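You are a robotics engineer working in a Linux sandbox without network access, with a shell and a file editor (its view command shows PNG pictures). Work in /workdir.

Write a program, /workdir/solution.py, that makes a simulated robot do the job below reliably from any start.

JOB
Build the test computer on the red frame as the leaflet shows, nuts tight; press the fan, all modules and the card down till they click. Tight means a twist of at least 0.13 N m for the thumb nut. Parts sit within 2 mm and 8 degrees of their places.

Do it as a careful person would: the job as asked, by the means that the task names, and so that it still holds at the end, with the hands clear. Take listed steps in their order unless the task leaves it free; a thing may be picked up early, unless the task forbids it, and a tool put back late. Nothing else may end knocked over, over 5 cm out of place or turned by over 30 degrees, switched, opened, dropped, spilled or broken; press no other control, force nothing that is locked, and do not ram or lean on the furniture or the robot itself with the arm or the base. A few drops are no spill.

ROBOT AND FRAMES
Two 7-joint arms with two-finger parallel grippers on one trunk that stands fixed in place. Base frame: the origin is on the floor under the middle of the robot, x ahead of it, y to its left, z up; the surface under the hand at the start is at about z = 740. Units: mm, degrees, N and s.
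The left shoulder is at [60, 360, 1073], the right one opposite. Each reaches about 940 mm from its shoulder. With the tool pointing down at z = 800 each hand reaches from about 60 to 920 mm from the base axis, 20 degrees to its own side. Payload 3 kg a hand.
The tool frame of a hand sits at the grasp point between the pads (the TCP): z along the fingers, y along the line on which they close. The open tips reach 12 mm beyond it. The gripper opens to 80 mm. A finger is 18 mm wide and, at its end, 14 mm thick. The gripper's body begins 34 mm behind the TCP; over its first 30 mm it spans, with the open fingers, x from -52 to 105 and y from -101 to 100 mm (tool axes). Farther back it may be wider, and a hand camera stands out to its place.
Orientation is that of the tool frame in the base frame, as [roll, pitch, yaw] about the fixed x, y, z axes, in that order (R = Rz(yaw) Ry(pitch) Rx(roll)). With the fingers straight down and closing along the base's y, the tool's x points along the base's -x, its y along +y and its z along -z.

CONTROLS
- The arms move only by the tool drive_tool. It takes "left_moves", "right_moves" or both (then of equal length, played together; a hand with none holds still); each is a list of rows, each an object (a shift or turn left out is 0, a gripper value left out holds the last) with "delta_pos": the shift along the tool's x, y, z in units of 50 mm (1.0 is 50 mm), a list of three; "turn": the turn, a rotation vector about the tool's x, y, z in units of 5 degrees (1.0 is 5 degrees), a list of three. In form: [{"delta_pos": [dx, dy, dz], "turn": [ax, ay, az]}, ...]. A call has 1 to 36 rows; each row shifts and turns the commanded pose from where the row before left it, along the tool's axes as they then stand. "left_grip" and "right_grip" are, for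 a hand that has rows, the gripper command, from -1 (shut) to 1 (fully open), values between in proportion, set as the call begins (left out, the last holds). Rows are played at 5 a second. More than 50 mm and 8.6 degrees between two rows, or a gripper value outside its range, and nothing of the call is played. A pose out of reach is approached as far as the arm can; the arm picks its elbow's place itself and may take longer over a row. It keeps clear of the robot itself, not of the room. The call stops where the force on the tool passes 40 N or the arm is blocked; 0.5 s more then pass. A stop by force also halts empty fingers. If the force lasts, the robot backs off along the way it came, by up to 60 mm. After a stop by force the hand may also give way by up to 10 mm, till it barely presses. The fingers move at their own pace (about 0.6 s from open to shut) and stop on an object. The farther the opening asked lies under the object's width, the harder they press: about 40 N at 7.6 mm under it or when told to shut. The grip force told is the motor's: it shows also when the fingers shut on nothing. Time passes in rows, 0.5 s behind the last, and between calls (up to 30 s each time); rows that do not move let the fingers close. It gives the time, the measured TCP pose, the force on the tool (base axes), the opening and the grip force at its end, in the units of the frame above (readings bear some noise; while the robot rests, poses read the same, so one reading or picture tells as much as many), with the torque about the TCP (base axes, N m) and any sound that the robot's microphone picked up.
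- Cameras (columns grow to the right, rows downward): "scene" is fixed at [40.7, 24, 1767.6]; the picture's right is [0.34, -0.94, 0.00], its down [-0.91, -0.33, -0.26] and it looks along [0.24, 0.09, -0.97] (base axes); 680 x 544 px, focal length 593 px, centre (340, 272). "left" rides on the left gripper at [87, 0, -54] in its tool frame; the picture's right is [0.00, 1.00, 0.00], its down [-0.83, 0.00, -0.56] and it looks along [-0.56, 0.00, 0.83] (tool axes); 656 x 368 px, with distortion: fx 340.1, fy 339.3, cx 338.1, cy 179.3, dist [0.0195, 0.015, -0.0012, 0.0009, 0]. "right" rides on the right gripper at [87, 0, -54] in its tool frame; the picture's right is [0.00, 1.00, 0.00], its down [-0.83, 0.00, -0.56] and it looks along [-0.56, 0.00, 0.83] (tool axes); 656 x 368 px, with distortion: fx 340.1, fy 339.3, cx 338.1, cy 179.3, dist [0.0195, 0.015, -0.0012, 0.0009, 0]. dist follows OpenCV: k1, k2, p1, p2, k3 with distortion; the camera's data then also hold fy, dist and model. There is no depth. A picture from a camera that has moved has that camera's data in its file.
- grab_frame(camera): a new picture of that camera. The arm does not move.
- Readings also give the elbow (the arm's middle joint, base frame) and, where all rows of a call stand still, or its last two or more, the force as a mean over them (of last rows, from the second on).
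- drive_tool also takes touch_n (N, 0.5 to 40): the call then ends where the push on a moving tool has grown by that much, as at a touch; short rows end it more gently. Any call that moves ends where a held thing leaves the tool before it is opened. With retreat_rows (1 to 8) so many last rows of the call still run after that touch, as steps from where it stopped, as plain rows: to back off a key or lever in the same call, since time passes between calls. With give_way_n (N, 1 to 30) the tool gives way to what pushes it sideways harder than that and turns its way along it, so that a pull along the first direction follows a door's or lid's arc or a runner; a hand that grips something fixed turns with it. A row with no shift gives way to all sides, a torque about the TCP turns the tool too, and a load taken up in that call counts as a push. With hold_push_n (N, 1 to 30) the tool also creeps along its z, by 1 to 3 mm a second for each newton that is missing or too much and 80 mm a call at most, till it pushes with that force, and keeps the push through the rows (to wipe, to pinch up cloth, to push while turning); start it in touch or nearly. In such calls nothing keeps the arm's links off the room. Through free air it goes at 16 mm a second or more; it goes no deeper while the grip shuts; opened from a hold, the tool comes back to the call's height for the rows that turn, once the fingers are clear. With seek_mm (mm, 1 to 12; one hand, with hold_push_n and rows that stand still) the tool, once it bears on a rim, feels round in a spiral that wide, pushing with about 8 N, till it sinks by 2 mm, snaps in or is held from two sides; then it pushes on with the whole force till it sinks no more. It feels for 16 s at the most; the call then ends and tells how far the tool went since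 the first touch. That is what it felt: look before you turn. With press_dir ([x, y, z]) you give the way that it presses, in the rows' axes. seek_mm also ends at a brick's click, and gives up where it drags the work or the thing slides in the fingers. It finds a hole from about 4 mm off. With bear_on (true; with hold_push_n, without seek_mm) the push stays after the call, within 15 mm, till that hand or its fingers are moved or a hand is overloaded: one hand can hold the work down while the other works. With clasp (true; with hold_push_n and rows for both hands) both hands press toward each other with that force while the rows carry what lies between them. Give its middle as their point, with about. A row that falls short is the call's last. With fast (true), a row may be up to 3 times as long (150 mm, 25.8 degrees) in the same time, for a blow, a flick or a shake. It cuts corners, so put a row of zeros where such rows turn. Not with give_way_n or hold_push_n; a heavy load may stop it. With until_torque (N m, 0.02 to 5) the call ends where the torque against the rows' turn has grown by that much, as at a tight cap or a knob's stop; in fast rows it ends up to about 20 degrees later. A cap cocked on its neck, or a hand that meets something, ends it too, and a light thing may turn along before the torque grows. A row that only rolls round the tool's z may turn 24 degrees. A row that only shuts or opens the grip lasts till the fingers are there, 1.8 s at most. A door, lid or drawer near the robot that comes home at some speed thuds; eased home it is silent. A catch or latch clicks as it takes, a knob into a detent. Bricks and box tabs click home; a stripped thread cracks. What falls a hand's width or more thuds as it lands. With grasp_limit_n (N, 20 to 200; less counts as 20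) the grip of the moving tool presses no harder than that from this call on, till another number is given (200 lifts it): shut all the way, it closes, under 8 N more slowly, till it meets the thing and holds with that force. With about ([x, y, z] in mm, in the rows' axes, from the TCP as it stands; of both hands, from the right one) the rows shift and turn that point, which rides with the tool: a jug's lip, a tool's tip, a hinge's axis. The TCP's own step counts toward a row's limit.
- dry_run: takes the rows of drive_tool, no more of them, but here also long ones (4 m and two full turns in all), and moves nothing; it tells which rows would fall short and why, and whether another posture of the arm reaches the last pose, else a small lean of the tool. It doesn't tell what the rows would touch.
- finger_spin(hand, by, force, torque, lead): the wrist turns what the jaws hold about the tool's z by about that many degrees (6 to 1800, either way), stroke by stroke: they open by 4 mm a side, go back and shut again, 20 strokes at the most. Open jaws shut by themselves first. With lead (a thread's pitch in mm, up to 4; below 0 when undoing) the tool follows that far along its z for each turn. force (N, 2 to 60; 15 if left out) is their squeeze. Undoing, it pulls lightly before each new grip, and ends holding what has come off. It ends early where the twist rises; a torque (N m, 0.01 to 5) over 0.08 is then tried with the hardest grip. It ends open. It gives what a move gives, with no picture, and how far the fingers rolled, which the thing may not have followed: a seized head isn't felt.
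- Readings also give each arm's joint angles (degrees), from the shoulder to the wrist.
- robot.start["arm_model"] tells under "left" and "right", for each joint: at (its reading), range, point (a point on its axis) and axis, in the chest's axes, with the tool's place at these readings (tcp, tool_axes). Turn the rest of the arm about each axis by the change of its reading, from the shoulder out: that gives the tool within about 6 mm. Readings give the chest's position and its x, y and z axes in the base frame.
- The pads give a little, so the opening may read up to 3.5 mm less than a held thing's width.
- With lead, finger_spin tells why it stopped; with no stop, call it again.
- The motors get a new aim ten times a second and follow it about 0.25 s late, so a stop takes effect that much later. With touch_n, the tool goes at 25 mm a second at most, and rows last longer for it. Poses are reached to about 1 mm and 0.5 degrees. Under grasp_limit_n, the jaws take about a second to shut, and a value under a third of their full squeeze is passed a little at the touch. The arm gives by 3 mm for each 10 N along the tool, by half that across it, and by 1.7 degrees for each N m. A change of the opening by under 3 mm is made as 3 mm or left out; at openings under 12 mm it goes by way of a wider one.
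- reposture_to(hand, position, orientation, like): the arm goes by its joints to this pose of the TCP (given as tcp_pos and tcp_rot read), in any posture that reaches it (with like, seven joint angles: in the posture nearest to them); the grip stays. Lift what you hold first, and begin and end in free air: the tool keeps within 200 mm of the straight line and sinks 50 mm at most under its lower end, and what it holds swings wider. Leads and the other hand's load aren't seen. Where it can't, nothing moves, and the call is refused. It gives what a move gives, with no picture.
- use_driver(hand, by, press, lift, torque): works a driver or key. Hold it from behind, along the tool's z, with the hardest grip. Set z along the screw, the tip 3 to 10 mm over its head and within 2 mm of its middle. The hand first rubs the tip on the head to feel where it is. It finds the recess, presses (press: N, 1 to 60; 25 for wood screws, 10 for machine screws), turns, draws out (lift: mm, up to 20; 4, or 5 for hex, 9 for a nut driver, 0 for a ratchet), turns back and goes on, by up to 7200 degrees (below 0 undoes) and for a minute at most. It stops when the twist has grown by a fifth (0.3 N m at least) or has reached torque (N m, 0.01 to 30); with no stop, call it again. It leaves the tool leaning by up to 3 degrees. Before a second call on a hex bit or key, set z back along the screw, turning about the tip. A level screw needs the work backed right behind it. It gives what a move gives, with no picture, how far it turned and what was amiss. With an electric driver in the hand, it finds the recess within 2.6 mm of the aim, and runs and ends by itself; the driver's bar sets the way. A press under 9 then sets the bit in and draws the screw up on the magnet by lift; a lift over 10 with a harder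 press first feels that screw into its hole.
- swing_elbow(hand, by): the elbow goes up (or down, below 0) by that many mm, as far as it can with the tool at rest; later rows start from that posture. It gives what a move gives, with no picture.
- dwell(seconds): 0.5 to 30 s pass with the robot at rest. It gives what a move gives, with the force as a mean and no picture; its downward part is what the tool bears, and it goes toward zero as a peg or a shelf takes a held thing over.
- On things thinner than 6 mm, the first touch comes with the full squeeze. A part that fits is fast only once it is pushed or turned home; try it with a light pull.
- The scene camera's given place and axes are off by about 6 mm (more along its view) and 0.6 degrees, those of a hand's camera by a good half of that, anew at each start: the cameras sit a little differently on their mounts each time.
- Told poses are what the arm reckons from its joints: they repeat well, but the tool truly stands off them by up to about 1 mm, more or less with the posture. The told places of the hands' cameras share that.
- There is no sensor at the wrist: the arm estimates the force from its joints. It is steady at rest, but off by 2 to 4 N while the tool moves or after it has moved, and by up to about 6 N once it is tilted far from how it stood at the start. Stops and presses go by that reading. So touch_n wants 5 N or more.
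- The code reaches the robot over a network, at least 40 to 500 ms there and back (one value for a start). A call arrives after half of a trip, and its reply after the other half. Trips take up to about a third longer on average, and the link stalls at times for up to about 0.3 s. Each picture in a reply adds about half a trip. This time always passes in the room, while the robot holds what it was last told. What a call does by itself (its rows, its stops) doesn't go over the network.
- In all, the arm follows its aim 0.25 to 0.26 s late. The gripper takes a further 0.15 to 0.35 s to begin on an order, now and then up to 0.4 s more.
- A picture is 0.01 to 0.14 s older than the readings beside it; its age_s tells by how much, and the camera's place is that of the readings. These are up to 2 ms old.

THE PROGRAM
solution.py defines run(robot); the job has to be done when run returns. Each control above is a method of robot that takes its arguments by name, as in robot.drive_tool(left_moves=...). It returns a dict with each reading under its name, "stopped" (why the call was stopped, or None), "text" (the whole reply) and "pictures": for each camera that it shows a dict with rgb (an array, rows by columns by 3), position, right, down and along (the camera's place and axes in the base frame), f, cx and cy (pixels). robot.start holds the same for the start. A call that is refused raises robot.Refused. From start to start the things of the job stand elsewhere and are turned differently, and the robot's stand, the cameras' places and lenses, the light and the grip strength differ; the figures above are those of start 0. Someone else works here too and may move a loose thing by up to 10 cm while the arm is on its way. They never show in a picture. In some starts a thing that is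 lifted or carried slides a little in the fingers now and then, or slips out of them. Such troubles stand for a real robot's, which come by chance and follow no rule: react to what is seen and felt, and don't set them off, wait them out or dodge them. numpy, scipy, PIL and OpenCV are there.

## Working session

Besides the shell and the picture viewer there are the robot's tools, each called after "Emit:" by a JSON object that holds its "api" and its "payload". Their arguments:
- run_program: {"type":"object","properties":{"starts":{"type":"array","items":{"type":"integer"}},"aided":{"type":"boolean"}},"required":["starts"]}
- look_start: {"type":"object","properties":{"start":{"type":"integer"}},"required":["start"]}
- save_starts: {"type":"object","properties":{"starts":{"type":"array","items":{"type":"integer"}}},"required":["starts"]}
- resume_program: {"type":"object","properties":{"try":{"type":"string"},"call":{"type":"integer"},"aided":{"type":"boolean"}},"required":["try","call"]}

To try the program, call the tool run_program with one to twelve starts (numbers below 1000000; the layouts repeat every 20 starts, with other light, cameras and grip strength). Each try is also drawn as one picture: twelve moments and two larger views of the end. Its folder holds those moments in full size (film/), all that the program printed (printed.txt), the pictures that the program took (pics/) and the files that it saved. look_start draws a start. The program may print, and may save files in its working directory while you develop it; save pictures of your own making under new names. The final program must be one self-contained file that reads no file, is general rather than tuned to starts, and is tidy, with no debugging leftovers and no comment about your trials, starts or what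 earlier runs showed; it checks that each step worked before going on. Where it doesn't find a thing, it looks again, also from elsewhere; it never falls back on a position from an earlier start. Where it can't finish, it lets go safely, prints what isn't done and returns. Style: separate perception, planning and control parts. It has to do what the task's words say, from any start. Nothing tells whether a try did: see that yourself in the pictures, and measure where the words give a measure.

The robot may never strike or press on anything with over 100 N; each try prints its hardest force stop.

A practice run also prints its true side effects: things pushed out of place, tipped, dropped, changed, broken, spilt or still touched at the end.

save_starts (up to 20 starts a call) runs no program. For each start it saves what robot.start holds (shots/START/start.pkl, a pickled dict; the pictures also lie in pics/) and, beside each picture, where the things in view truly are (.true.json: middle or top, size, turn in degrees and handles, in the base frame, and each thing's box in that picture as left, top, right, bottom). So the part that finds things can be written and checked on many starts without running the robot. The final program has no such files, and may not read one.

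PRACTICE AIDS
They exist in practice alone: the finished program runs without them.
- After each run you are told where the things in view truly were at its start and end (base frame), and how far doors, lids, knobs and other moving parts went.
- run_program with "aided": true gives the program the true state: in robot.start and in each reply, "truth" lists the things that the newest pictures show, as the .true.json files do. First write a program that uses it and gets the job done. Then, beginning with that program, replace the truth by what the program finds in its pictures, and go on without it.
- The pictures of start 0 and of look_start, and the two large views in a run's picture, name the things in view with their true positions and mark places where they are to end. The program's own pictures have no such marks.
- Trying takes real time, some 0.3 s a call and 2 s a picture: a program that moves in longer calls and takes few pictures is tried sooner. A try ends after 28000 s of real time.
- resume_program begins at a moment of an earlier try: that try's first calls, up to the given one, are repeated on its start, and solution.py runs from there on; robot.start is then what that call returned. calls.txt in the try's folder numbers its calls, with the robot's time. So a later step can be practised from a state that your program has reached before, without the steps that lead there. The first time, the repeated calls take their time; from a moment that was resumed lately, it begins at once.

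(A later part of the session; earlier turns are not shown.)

```bash
cd /workdir; cat src/75_fitting.py src/80_job.py
```

```text
# ----------------------------------------------------------------------------
# Control, fourth part: putting a held part in its seat and making it fast
# ----------------------------------------------------------------------------

HUNT = [(0, 0), (0, 0.9), (0, -0.9), (1.3, 0), (-1.3, 0)]  # where to aim beside a seat, try by try
PITCH = 0.7  # of the studs' thread
TWIST = 0.22  # N m, well over what counts as tight
STROKE = 288
OVER_NUT = 12.5  # the height of the TCP at which the turning fingertips pass over the sockets
IN_GRIP = {CARDS: (20, 27, 34)}  # the card tips in its slot once it is let go, so it is pressed harder while held


class Fitter:
    def __init__(self, handler, surveyor):
        self.handler, self.surveyor = handler, surveyor
        self.pilot, self.planner, self.scene = handler.pilot, handler.planner, handler.scene
        self.arm = self.placed = None  # a part that is in its seat but not yet checked, and who put it there
        self.fast = False

    def preview(self, arm, grip, step):
        """Looks at the frame with the empty hand, from where that will hold the board, which hides the frame."""
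        shots = []
        for height in (130, 60):
            self.pilot.go(arm, raised(self.scene.seat(step) @ grip.pose, height), WIDEST)
            shots.append(arm.look())
            if not refit_base(self.scene.frame, shots, self.scene):
                raise Astray("the frame is not where it was")

    def put(self, arm, step):
        """Brings the held part into its seat, and tells whether that could be done as it is held."""
        cost, alike = self.planner.seating(arm, arm.grip, step, arm.pose, slack=12)
        if cost == np.inf or not self.enter(arm, step, alike):
            return False
        if step.fastening == "click":
            self.push_home(arm, step.kind, self.scene.seat(step), self.plumb(arm, step, alike),
                           IN_GRIP.get(step.kind, (20,)))
        elif not step.fastening and self.left_to_go(arm, step) > 1.5:
            arm.bear(25, self.plumb(arm, step, alike))
        height = {"screw": self.left_to_go(arm, step), "click": 0 if arm.clicked else 2.8, None: 0}[step.fastening]
        self.arm, self.fast = arm, arm.clicked or not step.fastening
        self.placed = Part(step.kind, raised(self.scene.seat(step) @ alike, height))
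        self.scene.built.append(self.placed)
        for part in self.scene.caught_in(Part(BOARDS, arm.home)) if step.kind is BOARDS else ():
            part.pose, part.shots = self.placed.pose @ inverse(arm.home) @ part.pose, []
        return True

    def goal(self, arm, step, alike, height=0.0):
        return raised(self.scene.seat(step) @ alike @ arm.grip.pose, height)

    def plumb(self, arm, step, alike):
        """A pose somewhat deeper than the seat: straight under the hand, or for a thin part upright in its slot."""
        goal = self.goal(arm, step, alike, -6 if step.kind.thin else -2)
        return goal if step.kind.thin else placed(goal, (*arm.pose[:2, 3], goal[2, 3]))

    @staticmethod
    def push_home(arm, kind, seat, plumb, forces):
        """Presses with one force after the other, rocking a thin part, till it clicks; leaves it upright."""
        for force in forces:
            arm.rock(force, plumb, [seat[:3, 1], seat[:3, 0]][:1 if arm.held else 2] if kind.thin else [])
        if arm.clicked and kind.thin:
            for _ in range(3):
                arm.lean(plumb, np.clip(0.3 * (min(forces) - arm.reading("force")[2]), -2, 2))
        arm.relieve(plumb)

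    def left_to_go(self, arm, step):
        """How high the held part stands over its seat."""
        middle = step.kind.shape.bounds.mean(0)
        return float(apply(arm.pose @ arm.held.pose, middle)[2] - apply(self.scene.seat(step), middle)[2])

    def sight(self, arm, step, shots):
        """Looks at the held part and at what it is to go on."""
        shots = [*shots, self.handler.watch(arm)]
        base = self.scene.base(step)
        if step.kind is not BOARDS and not refit_base(self.scene.landmark if step.base else base, shots, self.scene):
            raise Astray("the computer is not where it was")
        if step.base is SINKS:
            fit(base, shots, np.array([0.5, 0.5, 0.1, 0.1, 0.1, 1.0]), self.scene.bodies, (4, 2))
        return shots

    def entered(self, arm, step, goal):
        """Whether the part is in the mouth of its seat; the card's slot is so snug that the card stops right there."""
        depth = -1.0 if step.kind is CARDS else 1.5 if step.fastening == "click" else 2.4
        deep = self.left_to_go(arm, step) < max(step.mouth - depth, 1.7)
        return arm.clicked or deep and np.linalg.norm(difference(goal, arm.pose)[3:]) < 3

    def enter(self, arm, step, alike):
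        """Brings the part into the mouth of its seat, feeling round for it where it meets a rim."""
        self.pilot.go(arm, self.goal(arm, step, alike, step.mouth + 45))
        shots = self.sight(arm, step, [])
        for x, y in HUNT:
            if not arm.firm or self.planner.strain(arm, self.goal(arm, step, alike)) == np.inf:
                break
            arm.move(self.goal(arm, step, alike, step.mouth + 5), stride=20, touch_n=20)
            self.sight(arm, step, shots)
            if not arm.firm:
                break
            goal, shots = self.goal(arm, step, alike, step.mouth + 3), []
            arm.settle(shift(*x * unit(np.cross(goal[:3, 1], -UP)) + y * goal[:3, 1]) @ goal)
            arm.touch_down(self.left_to_go(arm, step) + 5, 14)
            if not self.entered(arm, step, goal) and self.left_to_go(arm, step) < step.mouth - 0.3:
                ways = [goal[:3, 1]] if step.kind.thin else []
                arm.rock(20 if ways else 24, placed(goal, (*goal[:2, 3], arm.pose[2, 3] - 3)), ways)
            if not self.entered(arm, step, goal) and not step.kind.thin:
                arm.relieve()
                arm.drive([{}] * 3, hold_push_n=12, seek_mm=3, press_dir=(-UP @ arm.pose[:3, :3]).tolist())
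            if self.entered(arm, step, goal):
                return True
            arm.relieve()
            arm.move(placed(goal, (*arm.pose[:2, 3], goal[2, 3] + 4)), stride=5)
        arm.move(raised(arm.pose, 30))
        return False

    def secure(self, step):
        """Makes the placed part fast, lets it go and checks it: by the click, by the twist, or else by eye."""
        arm, part = self.arm, self.placed
        if not self.fast:
            self.fast = self.screw(arm, step) if step.fastening == "screw" else self.press(arm, part)
        self.release(arm)
        if not self.fast:
            raise Trouble(f"the {step.kind.name} does not get fast")
        part.pose = placed(part.pose, (*part.pose[:2, 3], self.scene.seat(step)[2, 3])) if step.fastening else part.pose
        if not step.fastening:
            self.inspect(arm, part)
        self.placed = None

    def release(self, arm):
        """Takes the load off the placed part, lets it go, and draws the hand up."""
        if arm.pose[2, 3] < self.placed.cloud[:, 2].max() + 25:
            arm.relieve()
        if arm.held:
            roomy = hand_room(arm.pose, arm.grip.release, self.scene.obstacles(self.placed)) > 0.3
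            arm.let_go(arm.grip.release if roomy else arm.pinch.width + 2.2)
        if arm.pose[2, 3] < self.placed.cloud[:, 2].max() + 25:
            arm.move(raised(arm.pose, 15), stride=5, touch_n=25)
            arm.move(raised(arm.pose, 35))

    def inspect(self, arm, part, tips=()):
        """Looks whether the placed part is in its seat, also from farther off and from the side; returns it as seen."""
        seen, shots = seated(part, arm.look(), self.scene, tips), []
        for view in ((130 + part.shape.radius, 34, 0), (130 + part.shape.radius, 10, 70 * arm.inward)):
            if seen is None:
                shots += self.surveyor.views(arm, (part.middle, *view))
                seen = seated(part, shots[-1], self.scene, tips) if shots else None
        if seen is None:
            take_back(part, shots, self.scene)
            self.placed = None
            raise Lost("does not sit in its seat", part)
        return seen

    def regrip(self, arm, part):
        """Takes hold of the placed part again, over its middle."""
        plan = self.planner.regrip(arm, part)
        if plan.grip is None:
            raise Trouble(f"the {part.kind.name} cannot be held in its seat")
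        self.pilot.go(arm, backed(part.pose @ plan.grip.pose, HOVER), plan.opening)
        self.inspect(arm, part)
        self.pilot.go(arm, backed(part.pose @ plan.grip.pose, HOVER), plan.opening)
        self.handler.close_on(arm, part, plan.grip)

    def press(self, arm, part):
        """Presses a part with the shut fingertips till it clicks: in the middle, and a thin one also near its ends."""
        self.release(arm)
        self.pilot.go(arm, raised(self.planner.pressing(arm, part), 35), 0)
        seen = self.inspect(arm, part, (8, -8) if part.kind is CARDS else ())
        middle, along = self.planner.pressing(arm, part), part.pose[:3, 0]
        tipped_by = seen.pose[:3, 2] @ along * part.shape.bounds[1, 2] * (seen.tilt > 4)
        for spot in (0, 0.65, -0.65, 0) if part.kind.thin else (0, 0):
            goal = shift(*spot * part.shape.bounds[1, 0] * along) @ middle
            over, tipped_by = shift(*tipped_by * along) @ goal, 0
            self.pilot.go(arm, raised(over, 13), 0)
            arm.settle(raised(over, 11), 0.5)
            arm.touch_down(19, 10)
            self.push_home(arm, part.kind, part.pose, raised(goal, -10), (26,) if spot else (28, 35))
            if not arm.clicked and not part.kind.thin:
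                arm.drive(arm.rows_to(raised(arm.pose, -17), 2.0) + [{}])
                arm.relieve(goal)
            if arm.clicked:
                return True
            arm.move(raised(arm.pose, 14), stride=5)
        return False

    def screw(self, arm, step):
        """Runs the nut down its stud in long strokes of the wrist, then tightens it; tells whether it is tight."""
        if not arm.held:
            self.regrip(arm, self.placed)
        nut, width = apply(arm.pose @ arm.held.pose, (0, 0, 0)), arm.pinch.width
        strokes = 7 if self.left_to_go(arm, step) > 3 else 0

        def upright():
            return frame_from(arm.pose[:3, 1], -UP, (*nut[:2], self.placed.pose[2, 3] + OVER_NUT))

        def roll(angle):
            count = int(abs(angle) / 24.01) + 1
            return [{"turn": [0, 0, angle / count / 5]}] * count

        arm.relieve()
        arm.let_go(width + 5.5)
        for _ in range(strokes):
            if not arm.drive([{}] + arm.rows_to(upright()) + roll(arm.roll_to_middle - STROKE / 2), gap=width + 5.5):
                return False
            arm.settle(upright(), 0.6)
            if not arm.drive([{}, {}] + roll(STROKE), gap=width - 3, until_torque=0.35):
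                break
            self.placed.pose = raised(self.placed.pose, -PITCH * STROKE / 360)
        arm.drive([{}] + arm.rows_to(upright()) + roll(arm.roll_to_middle), gap=width + 5.5)
        for _ in range(3):
            reply = arm.call("finger_spin", hand=arm.side, by=1080, lead=PITCH, torque=TWIST)
            if "torque asked" in str(reply["stopped"]) + reply["text"]:
                return True
        return False
# ----------------------------------------------------------------------------
# The job
# ----------------------------------------------------------------------------

class Builder:
    def __init__(self, robot):
        readings = dict(robot.start)
        self.arms = [Arm(robot, side, readings) for side in ("right", "left")]
        self.scene = Scene()
        navigator = Navigator(self.scene, self.arms)
        self.pilot, self.planner = Pilot(navigator), Planner(navigator)
        self.surveyor, self.handler = Surveyor(self.pilot), Handler(self.pilot, self.planner)
        self.fitter = Fitter(self.handler, self.surveyor)

    def build(self):
        steps = list(STEPS)
        try:
            self.surveyor.survey()
            while steps:
                self.do(steps[0])
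                steps.pop(0)
        except Trouble as trouble:
            print(f"Stopped: {trouble}. Not put in: {', '.join(step.kind.name for step in steps)}.")
        self.finish()

    def do(self, step):
        """Goes on with a step, whatever happens on the way, till its part is in or the tries are used up."""
        self.planner.failed, cause = [], None
        for attempt in range(14):
            try:
                self.recover(cause)
                cause = None
                if self.advance(step, attempt):
                    return
            except Trouble as trouble:
                cause = trouble
        raise cause or Trouble(f"the {step.kind.name} could not be brought to its seat")

    def advance(self, step, attempt):
        """Takes the next actions toward a step, and tells whether they finished it."""
        if self.fitter.placed is None:
            arm = next((arm for arm in self.arms if arm.held), None) or self.fetch(step, attempt)
            if arm is None:
                return False
            if not self.fitter.put(arm, step):
                if not self.handler.examine(arm):
                    self.handler.put_back(arm)
                    self.surveyor.find_computer()
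                return False
        self.fitter.secure(step)
        return True

    def fetch(self, step, attempt):
        """Takes a part for a step, and returns the arm that holds it ready, or None if it had to be set down first.

        A part that the other hand could only take far off its middle is stood in its holder, to be taken anew.
        """
        part, plan = self.choose(step, attempt)
        if step.kind is BOARDS and plan.rest is None:
            self.fitter.preview(plan.arm, plan.grip, step)
        if not self.handler.take(part, plan):
            return None
        if plan.rest is not None:
            self.handler.set_down(plan.arm, plan.rest)
            return None
        if plan.meeting is not None:
            self.handler.hand_over(plan.arm, plan.meeting, plan.second)
            if plan.second.grip.pinch.cost <= 3:
                return plan.second.arm
            self.handler.put_back(plan.second.arm)
            return None
        return plan.arm

    def choose(self, step, attempt):
        """The part to use for a step, and the plan for it."""
        part, plan = self.best_option(step)
        if plan is None or part.score < SURE:
            self.surveyor.search(step.kind, 30 * (attempt % 4))
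            part, plan = self.best_option(step)
        if plan is None:
            raise Trouble(f"no {step.kind.name} is in sight and within reach")
        return part, plan

    def best_option(self, step):
        seat, best = self.scene.seat(step)[:3, 3], (np.inf, None, None)
        parts = [part for part in self.scene.loose if part.kind is step.kind]
        for part in sorted(parts, key=lambda part: (-self.scene.in_the_way(part), part.tilt > 20,
                                                    np.linalg.norm(part.middle - seat))):
            plan = self.planner.plan(part, step)
            cost = plan.cost + 20 * (part.score < SURE) - 50 * self.scene.in_the_way(part)
            best = min(best, (cost, part, plan), key=lambda entry: entry[0])
            if best[0] < 4:
                break
        return best[1:]

    def recover(self, trouble):
        """Looks again at what a trouble has put in doubt."""
        for arm in self.arms:
            if trouble and arm.held:
                self.handler.watch(arm)
        if isinstance(trouble, Astray):
            self.surveyor.find_computer()
        if isinstance(trouble, Lost):
            self.surveyor.retrace(trouble)

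    def finish(self):
        """Puts back what is still held, and takes the hands away."""
        for arm in self.arms:
            try:
                if self.fitter.placed is not None and arm is self.fitter.arm:
                    self.fitter.release(arm)
                elif arm.held:
                    self.handler.put_back(arm)
                self.pilot.park(arm)
            except Trouble as trouble:
                print(f"The {arm.side} hand is not clear: {trouble}.")


def run(robot):
    Builder(robot).build()
```

```bash
cd /workdir; cat src/56_grasping.py
```

```text
# ----------------------------------------------------------------------------
# Planning, third part: how a part gets from where it lies to its seat
# ----------------------------------------------------------------------------

ON_ITS_SIDE = 20  # the cost of each quarter turn by which a part that is set down still has to be righted


class Grip:
    """A pinch with the tool's pose in the part's axes, which keeps clear of the ground by being lifted."""

    def __init__(self, pinch, pose, cost, lift=0.0):
        self.pinch, self.pose, self.cost, self.lift = pinch, pose, cost, lift
        self.openings = [min(max(pinch.width + spare, 13), WIDEST) for spare in (13, 6)]
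        self.release = min(max(pinch.width + 2.5, 12.5), WIDEST)


def grips(part):
    """The grips from above on a part as it lies, the best first."""
    found, twists = [], [turn("y", tilt) @ turn("z", flip) for tilt in np.arange(-180, 180, 7.5) for flip in (0, 180)]
    for pinch, twist in itertools.product(part.kind.pinches, twists):
        tool = backed(part.pose @ pinch.pose @ twist, pinch.depth)
        if tool[2, 2] < -0.67 and abs(tool[2, 1]) < 0.45:
            lean, upward = lean_of(tool), unit(UP - tool[:3, 1] * tool[2, 1])
            askew = min(angle_between(tool[:3, 2], sense * axis) for axis in part.pose[:3, :3].T for sense in (1, -1))
            leeway = max(lean / 9, askew / 6.5 * part.kind.thin, np.linalg.norm(part.pose[2, :3] * pinch.leeway))
            for lift in np.arange(0, 1.6 + leeway + pinch.low, 1.5) if askew < 4 or not pinch.square else ():
                pose = inverse(part.pose) @ shift(*lift * upward) @ tool
                found.append(Grip(pinch, pose, pinch.cost + 0.4 * lift + (lean / 25) ** 2 + 4 * tool[2, 1] ** 2, lift))
    return sorted(found, key=lambda grip: grip.cost)


def righting(kind, grip):
    """The cost and the tool's pitch for setting a part down as upright as it can be left.

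    A round part may be let go while it still leans, as it then tips over by itself.
    """
    best, hand = (np.inf, None), np.r_[finger_cloud(round(grip.openings[1])), PALM_CLOUD + (0, 0, 3)]
    for pitch in np.arange(-45, 48, 3.75):
        tool = turn("y", pitch) @ DOWN
        part = Part(kind, tool @ inverse(grip.pose))
        part.pose = part.upturned
        quarters = round(part.tilt / 90) * kind.round
        lean = part.slope if kind.thin else abs(part.tilt - 90 * quarters)
        cost = ON_ITS_SIDE * quarters + 12 * kind.thin + (lean / 8) ** 2
        if cost < best[0] and lean < (21 if kind.round else 8):
            if apply(tool, hand)[:, 2].min() > part.cloud[:, 2].min() + 0.5:
                best = cost, pitch
    return best


def ways_down(part):
    """The grips with which a part can be set down, each with the cost and the tool's pitch for that."""
    options = [(*righting(part.kind, grip), grip) for grip in grips(part)
               if abs((part.pose @ grip.pose)[2, 1]) < 0.15 or not part.kind.round or abs(part.tilt - 90) > 70]
    return sorted((option for option in options if option[0] < np.inf), key=lambda option: option[0] + option[2].cost)


class Plan:
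    """Who takes a part with which grip and opening, and where it is to go.

    It goes to its seat, or else to a pose on the mat (rest), or else to a pose in the air (meeting), where the
    other hand goes on by a second plan.
    """

    def __init__(self, cost, arm=None, grip=None, opening=None, rest=None, meeting=None, second=None):
        self.cost, self.arm, self.grip, self.opening = cost, arm, grip, opening
        self.rest, self.meeting, self.second = rest, meeting, second


class Planner:
    def __init__(self, navigator):
        self.scene, self.arms, self.strain = navigator.scene, navigator.arms, navigator.strain
        self.failed = []  # arms and tool poses with which a part could not be taken

    @staticmethod
    def crowding(tool, gap, obstacles, least=0.3):
        """From 0 for a hand with room to infinity for one that would touch something."""
        free = hand_room(tool, gap, obstacles)
        return np.inf if free < least else 0.8 * max(2 - free, 0) + 0.1 * max(6 - free, 0)

    def taking(self, arm, part, grip, obstacles=None):
        """The cost of taking a part, and the opening to come with."""
        tool, obstacles = part.pose @ grip.pose, obstacles or self.scene.obstacles(part)
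        closing = hand_room(tool, grip.pinch.width, obstacles)
        if closing < 0.2:
            return np.inf, None
        cost = grip.cost + 2 * max(1.5 - closing, 0) + self.strain(arm, tool) + 0.7 * arm.parked
        for other, pose in self.failed:
            step = difference(tool, pose)
            cost += (np.linalg.norm(step[:3]) < 20) * (3 * (other is arm) + 2 * (np.linalg.norm(step[3:]) < 20))
        if cost < np.inf:
            cost += 0.5 * self.strain(arm, backed(tool, HOVER))
        if cost < np.inf and hand_room(tool, grip.openings[1], [part]) > 0.3:
            crowding, opening = min((self.crowding(tool, opening, obstacles) + extra, opening)
                                    for opening, extra in zip(grip.openings, (0, 0.8)))
            if crowding < np.inf and all(hand_room(backed(tool, back), opening, obstacles) > 1 for back in (25, HOVER)):
                return cost + crowding, opening
        return np.inf, None

    def seating(self, arm, grip, step, start=None, part=None, slack=0):
        """The cost of putting a part in its seat, and the turn in which it goes there."""
        seat, options = self.scene.seat(step), []
        for alike in step.kind.alike:
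            tool = seat @ alike @ grip.pose
            lean = angle_between(tool[:3, 2], -seat[:3, 2])
            if lean <= grip.pinch.lean + slack * (grip.pinch.lean > 0):
                twist = 0 if start is None else np.linalg.norm(difference(tool, start)[3:]) / 200
                options.append(((lean / 12) ** 2 + twist, alike, tool))
        best = np.inf, None
        for cost, alike, tool in sorted(options, key=lambda option: option[0]):
            if cost < best[0]:
                cost += self.strain(arm, tool)
            if cost < best[0] - 0.2:
                cost += self.crowding(tool, grip.pinch.width - 1, self.scene.obstacles(part), -0.5)
            if cost < best[0] - 0.2 and self.strain(arm, raised(tool, HOVER)) < np.inf:
                best = cost, alike
        turning = self.strain(arm, seat @ shift(z=15) @ turn("z", 90) @ DOWN) if step.fastening == "screw" else 0
        return best[0] + turning, best[1]

    def plan(self, part, step):
        """The best way to get a part into its seat, or a step nearer to it."""
        if part.kind is CELLS and part.slope < 45:
            return self.lift_cell(part, step)
        best = self.direct(part, step)
        if best.cost > 12 and part.kind.thin:
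            best = min(best, self.hand_over(part, step), key=lambda plan: plan.cost)
        if best.cost > (25 if part.kind.thin else 12):
            best = min(best, self.set_down(part, step), key=lambda plan: plan.cost)
        return best

    def lift_cell(self, part, step):
        """A lying cell is the same all round, so it is given the spin in which it is best handed over."""
        options, start = [], part.pose
        for angle in range(0, 360, 20):
            part.pose = start @ cell_spin(angle)
            options.append((self.hand_over(part, step, min([plan.cost for plan, _ in options], default=np.inf)), part.pose))
        plan, part.pose = min(options, key=lambda option: option[0].cost)
        return plan

    def direct(self, part, step):
        best = Plan(np.inf)
        usable = [grip for grip in grips(part)
                  if min(lean_of(alike @ grip.pose) for alike in part.kind.alike) <= grip.pinch.lean]
        for tried, grip in enumerate(usable):
            if grip.cost + 0.02 * tried >= best.cost - 0.3:
                break
            for arm in self.arms:
                cost, opening = self.taking(arm, part, grip)
                if cost < best.cost - 0.2:
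                    cost += self.seating(arm, grip, step, part.pose @ grip.pose, part)[0]
                    best = min(best, Plan(cost, arm, grip, opening), key=lambda plan: plan.cost)
        return best

    def regrip(self, arm, part):
        """How to take hold of a part in its seat, to turn it."""
        best, obstacles = Plan(np.inf), self.scene.obstacles(part)
        for grip in grips(part):
            if grip.pinch.cost == 0 and lean_of(grip.pose) <= min(grip.pinch.lean, 8):
                tool, opening = part.pose @ grip.pose, grip.openings[1]
                if hand_room(tool, opening, obstacles) < 0.3:
                    opening = grip.pinch.width + 2.5
                cost = grip.cost + self.strain(arm, tool) + np.linalg.norm(difference(tool, arm.pose)[3:]) / 100
                cost += self.crowding(tool, opening, obstacles, -1.5)
                best = min(best, Plan(cost, arm, grip, opening), key=lambda plan: plan.cost)
        return best

    def pressing(self, arm, part):
        """The best pose for shut fingertips that lie across the top of a part in its seat."""
        obstacles, top = self.scene.obstacles(part), part.pose @ shift(z=part.shape.bounds[1, 2] + TIPS)
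        return min((top @ turn("z", yaw) @ DOWN for yaw in (90, -90, 60, -60, 120, -120)),
                   key=lambda tool: self.strain(arm, tool) + self.crowding(tool, 0, obstacles, -1)
                   + np.linalg.norm(difference(tool, arm.pose)[3:]) / 200)

    def free_places(self, part):
        """Places on the mat with room for a part, the best first."""
        points = apply(self.scene.mat.pose, [(x, y, -10) for x in range(-300, 361, 15) for y in range(-170, 101, 15)])
        obstacles = self.scene.obstacles(part, self.scene.mat)
        size = part.shape.radius if part.kind.round else np.median(np.diff(part.shape.bounds, axis=0)) / 2
        free = np.min([body.distance(points + (0, 0, z)) for body in obstacles for z in (8, 30)], 0) - size
        edge = np.min([points[:, :2] - points[:, :2].min(0), points[:, :2].max(0) - points[:, :2]], (0, 2))
        reach = np.array([np.linalg.norm((points - arm.kinematics.shoulder)[:, :2], axis=1) for arm in self.arms])
        usable = (free > 14) & (edge + 8 > size) & ((reach > 340) & (reach < 680)).any(0)
        order = np.argsort(np.linalg.norm(points - part.middle, axis=1) / 15 - np.minimum(free, 50))
        places = []
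        for point in points[order][usable[order]]:
            if len(places) < 8 and all(np.linalg.norm(point - other) > 50 for other in places):
                places.append(point)
        return places

    def resting(self, arm, part, grip, pitch, places, sequel=lambda rest: 0):
        """The cost of setting a part down, with that of what is to follow, and its pose as it is let go."""
        best, obstacles = (np.inf, None), self.scene.obstacles(part)
        for rank, point in enumerate(places):
            for yaw in yaws(30):
                rest = Part(part.kind, yaw @ turn("y", pitch) @ DOWN @ inverse(grip.pose))
                rest.pose = shift(*point - (*rest.middle[:2], rest.cloud[:, 2].min())) @ rest.pose
                tool = rest.pose @ grip.pose
                cost = 0.3 * rank + self.strain(arm, tool)
                if cost < best[0] - 0.3 and room(rest.cloud, self.scene.obstacles(part, self.scene.mat)) < 6:
                    continue
                if cost < best[0] - 0.3:
                    cost += self.crowding(tool, grip.openings[1], obstacles) + self.strain(arm, raised(tool, HOVER))
                if cost < best[0] - 0.3:
                    best = min(best, (cost + sequel(rest), rest.pose), key=lambda entry: entry[0])
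            if best[0] < 0.3 * rank + 3:
                break
        return best

    def way_back(self, arm):
        """A pose in which the held part can be let go."""
        kind, grip = arm.held.kind, arm.grip
        for pose in [self.scene.free_stand(kind), arm.home] if edge_on(arm.held) else [arm.home]:
            tool = pose @ grip.pose
            if self.strain(arm, tool) + self.crowding(tool, grip.openings[1], self.scene.obstacles(), -1) < np.inf:
                return pose
        part = Part(kind, arm.home)
        return self.resting(arm, part, grip, righting(part.kind, grip)[1] or 0, self.free_places(part))[1]

    def onward(self, part, step, stance):
        """Arms and grips that bring a part on from the way it rests, each with the cost of what follows."""
        if part.kind.thin:
            return [(giver, grip, second.cost) for giver, taker in itertools.permutations(self.arms)
                    for second in self.seconds(taker, part, step) if lean_of(second.grip.pose) < 1
                    for grip in grips(stance)[:90] if self.closeness(grip, second.grip) < 4]
        if stance.tilt > 45:
            return [(arm, grip, max(cost % ON_ITS_SIDE + grip.cost - 8, 0)) for cost, _, grip in ways_down(stance)
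                    for arm in self.arms if cost < ON_ITS_SIDE * round(stance.tilt / 90)]
        tops = [grip for grip in grips(stance) if grip.pinch.lean > 0][:12]
        seatings = [min(self.seating(arm, grip, step, part=part)[0] for grip in tops[:2]) for arm in self.arms]
        return [(arm, grip, cost) for grip in tops for arm, cost in zip(self.arms, seatings)]

    def sequel(self, part, step):
        """A function that tells how hard it is to go on with a part once it has been set down in some pose."""
        ways = {}

        def cost_after(rest):
            later = Part(part.kind, rest.pose)
            later.pose = settled(later, self.scene)
            stance = tuple(np.round(later.pose[2, :3]))
            if stance not in ways:
                ways[stance] = self.onward(part, step, later)
            for arm, grip, more in ways[stance]:
                cost = more + self.taking(arm, later, grip, self.scene.obstacles(part))[0] - grip.cost
                if cost < 8:
                    return cost / 2
            return np.inf

        return cost_after

    def set_down(self, part, step):
        """A way to put a part on the mat, where it is more upright or easier to reach."""
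        best, places, sequel = Plan(np.inf), self.free_places(part), self.sequel(part, step)
        for cost, pitch, grip in ways_down(part) if places else ():
            if 6 + cost + grip.cost >= best.cost - 4:
                break
            for arm in self.arms:
                taking, opening = self.taking(arm, part, grip)
                if 6 + cost + taking < best.cost - 2:
                    more, rest = self.resting(arm, part, grip, pitch, places, sequel)
                    best = min(best, Plan(6 + cost + taking + more, arm, grip, opening, rest), key=lambda plan: plan.cost)
        return best

    def seconds(self, taker, part, step):
        """Plans for an arm to take a part by its top from the other hand and to seat it, the best first."""
        plans = [Plan(grip.cost + self.seating(taker, grip, step, part=part)[0], taker, grip, grip.openings[0])
                 for grip in grips(Part(part.kind, np.eye(4)))
                 if lean_of(grip.pose) <= grip.pinch.lean and grip.cost < grip.pinch.cost + 0.4]
        return sorted((plan for plan in plans if plan.cost < np.inf), key=lambda plan: plan.cost)

    def hand_over(self, part, step, limit=np.inf):
        """A way for one hand to lift a thin part and for the other to take it by its top, if it costs less than limit."""
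        best = Plan(limit)
        for giver, taker in itertools.permutations(self.arms):
            seconds = None
            for grip in grips(part):
                if 8 + grip.cost >= best.cost - 1:
                    break
                taking, opening = self.taking(giver, part, grip)
                if 8 + taking >= best.cost - 1:
                    continue
                seconds = self.seconds(taker, part, step) if seconds is None else seconds
                for second in seconds:
                    cost = 8 + taking + second.cost
                    if cost < best.cost - 0.5:
                        cost += self.closeness(grip, second.grip)
                    if cost < best.cost - 0.5:
                        more, meeting = self.meeting(giver, grip, taker, second.grip)
                        if cost + more < best.cost:
                            best = Plan(cost + more, giver, grip, opening, meeting=meeting, second=second)
        return best if best.arm else Plan(np.inf)

    @staticmethod
    def closeness(first, second):
        """From 0 for two hands on one part that keep well apart to infinity, also as one comes and the other goes."""
        least = 6
        for coming, going, gap in ((0, 0, first.pinch.width), (20, 0, first.pinch.width), (HOVER, 0, first.pinch.width),
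                                   (0, 20, first.openings[1]), (0, HOVER, first.openings[1])):
            least = min(least, hand_room(backed(second.pose, coming), second.openings[0],
                                         hand_bodies(backed(first.pose, going), gap)))
            if least < 1.5:
                return np.inf
        return 6 - least

    def meeting(self, giver, first, taker, second):
        """The cost of the best pose in the air for a part that both hands hold, each leaning in from its own side."""
        a, b = first.pose[:3, 2], second.pose[:3, 2]
        across = unit(taker.kinematics.shoulder - giver.kinematics.shoulder)
        middle = (giver.kinematics.shoulder + taker.kinematics.shoulder) / 2
        upright = frame_from(across, -UP, (0, 0, 0)) @ inverse(frame_from(a - b, a + b, first.pose[:3, 3]))
        best = np.inf, None
        for ahead, yaw, roll, pitch in itertools.product((400, 330), (0, -25, 25), (0, -18, 18), (0, -25, 25)):
            pose = shift(middle[0] + ahead, middle[1], CARRYING_HEIGHT + 50) @ turn([roll, pitch, yaw]) @ upright
            cost = (abs(yaw) + abs(roll) + abs(pitch)) / 60
            for (arm, grip), back in itertools.product(((giver, first), (taker, second)), (0, 2 * HOVER)):
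                if cost < best[0]:
                    cost += 0.5 * self.strain(arm, backed(pose @ grip.pose, back))
            if cost < best[0] and min(hand_room(pose @ grip.pose, 20, self.scene.obstacles()) for grip in (first, second)) > 7:
                best = cost, pose
        return best
```

```bash
cd /workdir; cat dev/t_sv.py; cat dev/hooks.py | head -150; cat dev/sub.py; cat dev/py
```

```text
from tools import *
from t_plan import A
NAMES={'nylon spacer':SPACERS,'thumb nut':NUTS,'blue main board':BOARDS,'processor':PROCESSORS,'alloy heat sink':SINKS,'test drive':DRIVES,'clock cell':CELLS,'cooler fan':FANS,'green memory module':MEMORIES,'power module':POWERS,'network card':CARDS}
def rd(k): return '%s_start%d'%('029' if k<12 else '030',100+k)
def truths(k):
    T=[]
    for f in sorted(glob.glob(f'/workdir/shots/{k}/pics/*.true.json')):
        j=json.load(open(f))
        for t in (j if isinstance(j,list) else j.get('things',[])):
            if not any(u['name']==t['name'] and np.linalg.norm(np.array(u.get('centre',[0,0,0]))-t.get('centre',[0,0,0]))<3 for u in T): T.append(t)
    return T
def scene_of(k,fresh=False):
    f=f'/tmp/sv{k}.pkl';names={v.name:v for v in KIT}
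    if fresh or not os.path.exists(f):
        S,sc,_=load(rd(k)+'/'+os.path.basename(glob.glob(f'/workdir/runs/{rd(k)}/stock*.pk')[0])[:-3]);take_stock(S,sc,[])
        pickle.dump((sc.frame.pose,[(p.kind.name,p.pose,p.score) for p in sc.loose]),open(f,'wb'))
    F,P=pickle.load(open(f,'rb'));sc=Scene();sc.lay_out(Body(FRAME,F))
    for n,p,s in P: sc.loose.append(Part(names[n],p));sc.loose[-1].score=s
    return sc
def find(k):
    t0=time.time();sc=scene_of(k,True);T=truths(k);out=[]
    for kind,n in KIT.items():
        P=[p for p in sc.loose if p.kind is kind];tr=[t for t in T if NAMES.get(t['name']) is kind];r=[]
        for p in P:
            d=[np.linalg.norm(np.array(t['centre'])[:2]-p.middle[:2]) for t in tr];s='%d'%(p.score*100)
            if d:
                t=tr[np.argmin(d)];tilt=p.tilt;tt=t['tilt']
                if kind is SPACERS: tilt=min(tilt,180-tilt);tt=min(tt,180-tt)
                if min(d)>4: s+='!%d'%min(d)
                elif abs(tilt-tt)>6: s+='/t%d:%d'%(tilt,tt)
            else: s+='?(%d,%d t%d)'%(*p.middle[:2],p.tilt)
            r.append(s)
        out.append(kind.name[-4:]+' '+' '.join(r)+' MISS'*max(0,n-len(P)))
    return f'{k} {time.time()-t0:.0f}s '+'|'.join(out)
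def plan(k):
    sc=scene_of(k);st=pickle.load(open(f'/workdir/runs/{rd(k)}/start.pkl','rb'));arms=[A(s,st) for s in ('right','left')];pl=Planner(Navigator(sc,arms));out=[];t0=time.time()
    for step in STEPS:
        ps=[p for p in sc.loose if p.kind is step.kind];s='-'
        if ps:
            p=ps[0];s=''
            for _ in range(4):
                t1=time.time();P=pl.plan(p,step)
                if P.cost==np.inf: s+='FAIL';break
                s+='%s%d'%(P.arm.side[0].upper(),P.cost)+('^%d'%lean_of(p.pose@P.grip.pose) if lean_of(p.pose@P.grip.pose)>10 else '')+('(%ds)'%(time.time()-t1) if time.time()-t1>8 else '')
                if P.meeting is not None: s+='H x%d'%P.second.grip.pinch.pose[0,3]
                if P.rest is None: break
                t=Part(p.kind,P.rest);s+='>t%d>'%t.tilt;p.pose=settled(t,sc)
            sc.loose.remove(p)
        sc.built.append(Part(step.kind,sc.seat(step)));out.append(step.kind.name.split()[-1][:3]+':'+s if step.kind not in (SPACERS,NUTS) else s)
    return f'{k} {time.time()-t0:.0f}s '+' '.join(out)
if __name__=='__main__':
    from multiprocessing import Pool
    cv2.setNumThreads(1)
    for r in Pool(2).imap(globals()[sys.argv[1]],[int(a) for a in sys.argv[2:]] or range(20)): print(r,flush=True)
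# ---- dev hooks (not in the final program) ----
import pickle,time,traceback,os
from PIL import Image
LOG=open('log.txt','w');G=dict(calls=0,n=0,t0=time.time(),depth=0)
np.set_printoptions(precision=1,suppress=True,linewidth=200)
def log(*a): print('%4d %4.0f'%(G['calls'],G['R']['clock']),' '*G['depth'],*a,file=LOG,flush=True)
NAMES={'nylon spacer':SPACERS,'thumb nut':NUTS,'blue main board':BOARDS,'processor':PROCESSORS,'alloy heat sink':SINKS,'test drive':DRIVES,'clock cell':CELLS,'cooler fan':FANS,'green memory module':MEMORIES,'power module':POWERS,'network card':CARDS}
def truth(part):
    t=[x for x in G['R'].get('truth') or [] if NAMES.get(x['name']) is getattr(part,'kind',0)]
    if not t: return ''
    t=min(t,key=lambda x:np.linalg.norm(np.array(x['centre'])-part.middle));return 'TRUE%s t%s y%s'%(np.array(t['centre'])-part.middle,t['tilt'],t['yaw'])
def draw(shot,bodies,others=(),zoom=(480,320),pad=25):
    T=[Trace(shot,b,list(others)+list(bodies)+shot.riders) for b in bodies]
    px=np.concatenate([shot.project(apply(t.body.pose,t.local)) for t in T])
    if len(px): lo=np.maximum(px.min(0)-pad,0).astype(int);hi=np.minimum(px.max(0)+pad,shot.size).astype(int)
    else: lo,hi=np.zeros(2,int),shot.size
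    zoom=min(zoom[0]/(hi-lo)[0],zoom[1]/(hi-lo)[1])
    im=(np.clip(shot.raw*shot.lens.balance,0,1)**0.75*255).astype('uint8')[lo[1]:hi[1],lo[0]:hi[0]]
    im=cv2.resize(im,None,fx=zoom,fy=zoom,interpolation=cv2.INTER_CUBIC)
    for t in T:
        if not len(t.local): continue
        t.search(2);e=t.errors()[0];p=(shot.project(apply(t.body.pose,t.local))-lo+0.5)*zoom-0.5
        for q,ee,w,wo in zip(p,e,t.weight,t.worth):
            cv2.circle(im,(int(round(q[0])),int(round(q[1]))),1,(0,255,0) if abs(ee)<1 and w>0.3*wo else (255,0,255),-1 if wo>0.5 else 1)
    return im
def show(tag,shot,bodies,others=(),**k):
    Image.fromarray(draw(shot,bodies,others,**k)).save('d%04d_%s.jpg'%(G['calls'],tag.replace(' ','')),quality=88)
def nm(b): return b.kind.name.split()[-1] if hasattr(b,'kind') else 'frame'
class Count:
    def __init__(s,r,start): s.r=r;s.start=start;s.Refused=r.Refused
    def __getattr__(s,n):
        def f(**k):
            G['calls']+=1
            try: r=getattr(s.r,n)(**k)
            except s.r.Refused as e: log('REFUSED',n,str(e)[:150],np.array(G['R'].get(k.get('hand','right')+'_joint angles')).round(),np.array(k.get('like',[])).round(),np.array(k.get('position',[])).round());raise
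            ex=[l for l in r['text'].split('\n') if not l.startswith(('clock','left_','right_','chest','left joints','right joints','truth','stops so far')) and 'by as much as was asked' not in l and n!='grab_frame']
            G['R'].update(r)
            if ex: log('!',n,[l[:130] for l in ex])
            return r
        return f
def around_(owner,name):
    def deco(h):
        f=owner[name] if isinstance(owner,dict) else getattr(owner,name)
        static=not isinstance(owner,dict) and isinstance(owner.__dict__[name],staticmethod)
        w=lambda *a,**k:h(f,*a,**k)
        if isinstance(owner,dict): owner[name]=w
        else: setattr(owner,name,staticmethod(w) if static else w)
    return deco
GL=globals()
@around_(GL,'calibrate')
def _(f,lens,shots,level):
    r=f(lens,shots,level);log('calib %.2f %.2f'%r,difference(lens.offset,np.eye(4)),level.pose[:3,3],'%.2f'%bearing(level.pose[:3,0]),len(shots));return r
@around_(GL,'take_stock')
def _(f,shots,scene,held,wanted=None):
    dump('stock%04d'%G['calls'],(shots,scene,held));old=list(scene.loose);f(shots,scene,held,wanted)
    log('stock -',[nm(p) for p in old if p not in scene.loose],'+',' '.join('%s(%d,%d t%d s%d)'%(nm(p),*p.middle[:2],p.tilt,p.score*100) for p in scene.loose if p not in old),'n',len(scene.loose)+len(scene.built)+len(held))
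@around_(GL,'relocate')
def _(f,part,shot,scene,anew=True):
    if DUMP: dump('reloc%04d'%G['calls'],(part,shot,scene,anew))
    p=part.pose;r=f(part,shot,scene,anew);log('reloc' if part.pose is not p else 'reloc HIDDEN',nm(part),'%.2f'%seen_in(shot,part,scene.bodies),difference(part.pose,p),'t%d'%part.tilt,truth(part));show('r_'+nm(part),shot,[part],scene.bodies);return r
@around_(GL,'refit_held')
def _(f,held,shot):
    if DUMP: dump('held%04d'%G['calls'],(held,shot))
    p=held.pose;r=f(held,shot);h=shot;log('held %.2f'%seen_in(h,held,[]),difference(held.pose,p),held.pose[:3,3],'ends %s'%ends_show(held,h) if edge_on(held) else '');show('h_'+nm(held),h,[held]);return r
@around_(GL,'seek_held')
def _(f,held,shot,gain):
    if DUMP: dump('seek%04d'%G['calls'],(held,shot))
    p=held.pose;f(held,shot,gain);log('SEEK %.2f'%seen_in(shot,held,[]),gain,difference(held.pose,p))
    if gain==0: show('x_'+nm(held),shot,[held],pad=60)
@around_(Handler,'examine')
def _(f,s,arm):
    log('EXAMINE firm',arm.firm);r=f(s,arm);log('examined',r,arm.firm,arm.examined);return r
@around_(GL,'refit_base')
def _(f,base,shots,scene):
    if DUMP: dump('base%04d'%G['calls'],(base,shots,scene))
    p=base.pose;r=f(base,shots,scene);d=difference(base.pose,p);log('base',nm(base),'%.2f'%seen_in(shots[-1],base,scene.bodies),d[[0,1,2,5]],'total',difference(scene.frame.pose,scene.mat.pose)[[0,1,2,5]]);show('b_'+nm(base),shots[-1],[base],scene.bodies,zoom=(800,450));return r
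@around_(GL,'seated')
def _(f,part,shot,scene,tips=()):
    if DUMP: dump('seat%04d'%G['calls'],(part,shot,scene))
    r=f(part,shot,scene,tips);p=Part(part.kind,(r or part).pose);o=[b for b in scene.bodies if b is not part];s=fit(p,[shot],np.array([0.8,0.8,2.5,2,2,2]),o,(6,4,2));log('sits',r is not None,'%.2f'%s,p.middle-part.middle,'t%.1f'%p.tilt,truth(part));show('s_'+nm(p),shot,[p],o);return r
@around_(Handler,'take')
def _(f,s,part,plan):
    t=part.pose@plan.grip.pose;log('take',nm(part),part.middle,'t%d'%part.tilt,plan.arm.side,'cost %.1f lean %d open %d'%(plan.cost,lean_of(t),plan.opening),'rest'*(plan.rest is not None),'handover'*(plan.meeting is not None));return f(s,part,plan)
@around_(Handler,'close_on')
def _(f,s,arm,part,grip):
    try: return f(s,arm,part,grip)
    finally: log('closed gap',G.get('shut'),difference(arm.pose,part.pose@grip.pose)[:3],'F',arm.reading('force'))
def off(s,arm,step,p):
    q=p@arm.held.pose;m=step.kind.shape.bounds.mean(0)*(1,1,0);d=min((difference(q@shift(*m),s.scene.seat(step)@a@shift(*m)) for a in step.kind.alike),key=lambda d:np.linalg.norm(d[3:]))
    return '(%.1f %.1f|%.1f %.1f %.2f)'%tuple(d[[0,1,3,4,5]])
def state(arm):
    s,step=G['b'].fitter,G['step']
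    return ('left %.1f '%s.left_to_go(arm,step)+off(s,arm,step,arm.pose) if arm.held else str(difference(arm.pose,G.get('goal',np.eye(4)))))+' F%s gap %.1f'%(arm.reading('force'),arm.gap)
for n_ in ('touch_down','bear'):
    @around_(Arm,n_)
    def _(f,arm,*a,n_=n_):
        c=G['calls'];b=state(arm);f(arm,*a)
        if G['calls']>c: log(n_,G['calls']-c,*([b.split('F')[0],'->'] if n_=='touch_down' else []),state(arm))
@around_(Fitter,'push_home')
def _(f,arm,kind,seat,plumb,forces):
    c=G['calls'];f(arm,kind,seat,plumb,forces);log('PUSH',kind.name[:4],'grip' if arm.held else 'tips',forces,'clicked' if arm.clicked else 'no',G['calls']-c,state(arm))
@around_(Fitter,'entered')
def _(f,s,arm,step,goal):
    r=f(s,arm,step,goal)
    if G.get('seek'): log('after seek',r,state(arm))
    G['seek']=False;return r
@around_(Arm,'drive')
def _(f,arm,rows,gap=None,**k):
    r=f(arm,rows,gap,**k);G['seek']='seek_mm' in k
    if 'until_torque' in k: log('stroke',r,state(arm),arm.reading('ft_torque').tolist())
    return r
@around_(Arm,'set_gap')
def _(f,arm,gap):
    f(arm,gap)
    if gap==0: G['shut']=arm.gap
@around_(Planner,'pressing')
def _(f,s,arm,part):
    G['goal']=f(s,arm,part);return G['goal']
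@around_(Fitter,'screw')
def _(f,s,arm,step):
    if SCREW: return f(s,arm,step)
    return True
@around_(Fitter,'secure')
def _(f,s,step):
    p=s.placed;f(s,step)
    if step.fastening: seated(p,s.arm.look(),s.scene)
    if not SCREW and step.kind is NUTS: p.pose=raised(s.scene.seat(step),4.4)
@around_(Builder,'advance')
def _(f,s,step,attempt):
    try: return f(s,step,attempt)
    except Trouble as t: log('TROUBLE',type(t).__name__,t);raise
@around_(Builder,'recover')
def _(f,s,t):
    try: return f(s,t)
    except Trouble as t: log('TROUBLE in recovery',t);raise
class P(pickle.Pickler):
    def persistent_id(s,o):
        if isinstance(o,(Kind,Shape,Pinch)):
            return IDS.get(id(o))
    def reducer_override(s,o):
        if isinstance(o,Shot):
            d=dict(o.__dict__);d['raw']=(d['raw']*255+.5).astype('uint8') if d['raw'].dtype!=np.uint8 else d['raw'];return (dict,(dict(d,_cls='Shot'),))
        if isinstance(o,(Body,Lens,Scene,Shape)): return (dict,(dict(o.__dict__,_cls=type(o).__name__),))
        return NotImplemented
OBJ={k:v for k,v in GL.items() if isinstance(v,(Kind,Shape))};IDS={id(v):k for k,v in OBJ.items()}
def dump(name,o):
    import gzip
    with gzip.open(name+'.pk','wb',1) as f: P(f).dump(o)
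def load(path):
    import gzip
def sub(p,a,b,n=1):
    p=p if p.startswith('/') else __import__('glob').glob('/workdir/src/'+p+'*')[0] if p[0].isdigit() else '/workdir/'+p
    s=open(p).read();assert a in s,(p,a);open(p,'w').write(s.replace(a,b) if n==0 else s.replace(a,b,n))
def cut(p,a,b,new):
    p=p if p.startswith('/') else __import__('glob').glob('/workdir/src/'+p+'*')[0] if p[0].isdigit() else '/workdir/'+p
    s=open(p).read();i=s.index(a);j=s.index(b,i) if b else len(s);open(p,'w').write(s[:i]+new+s[j:])
#!/bin/bash
PYTHONPATH=/workdir/dev:$PYTHONPATH exec python3 "$@"
```

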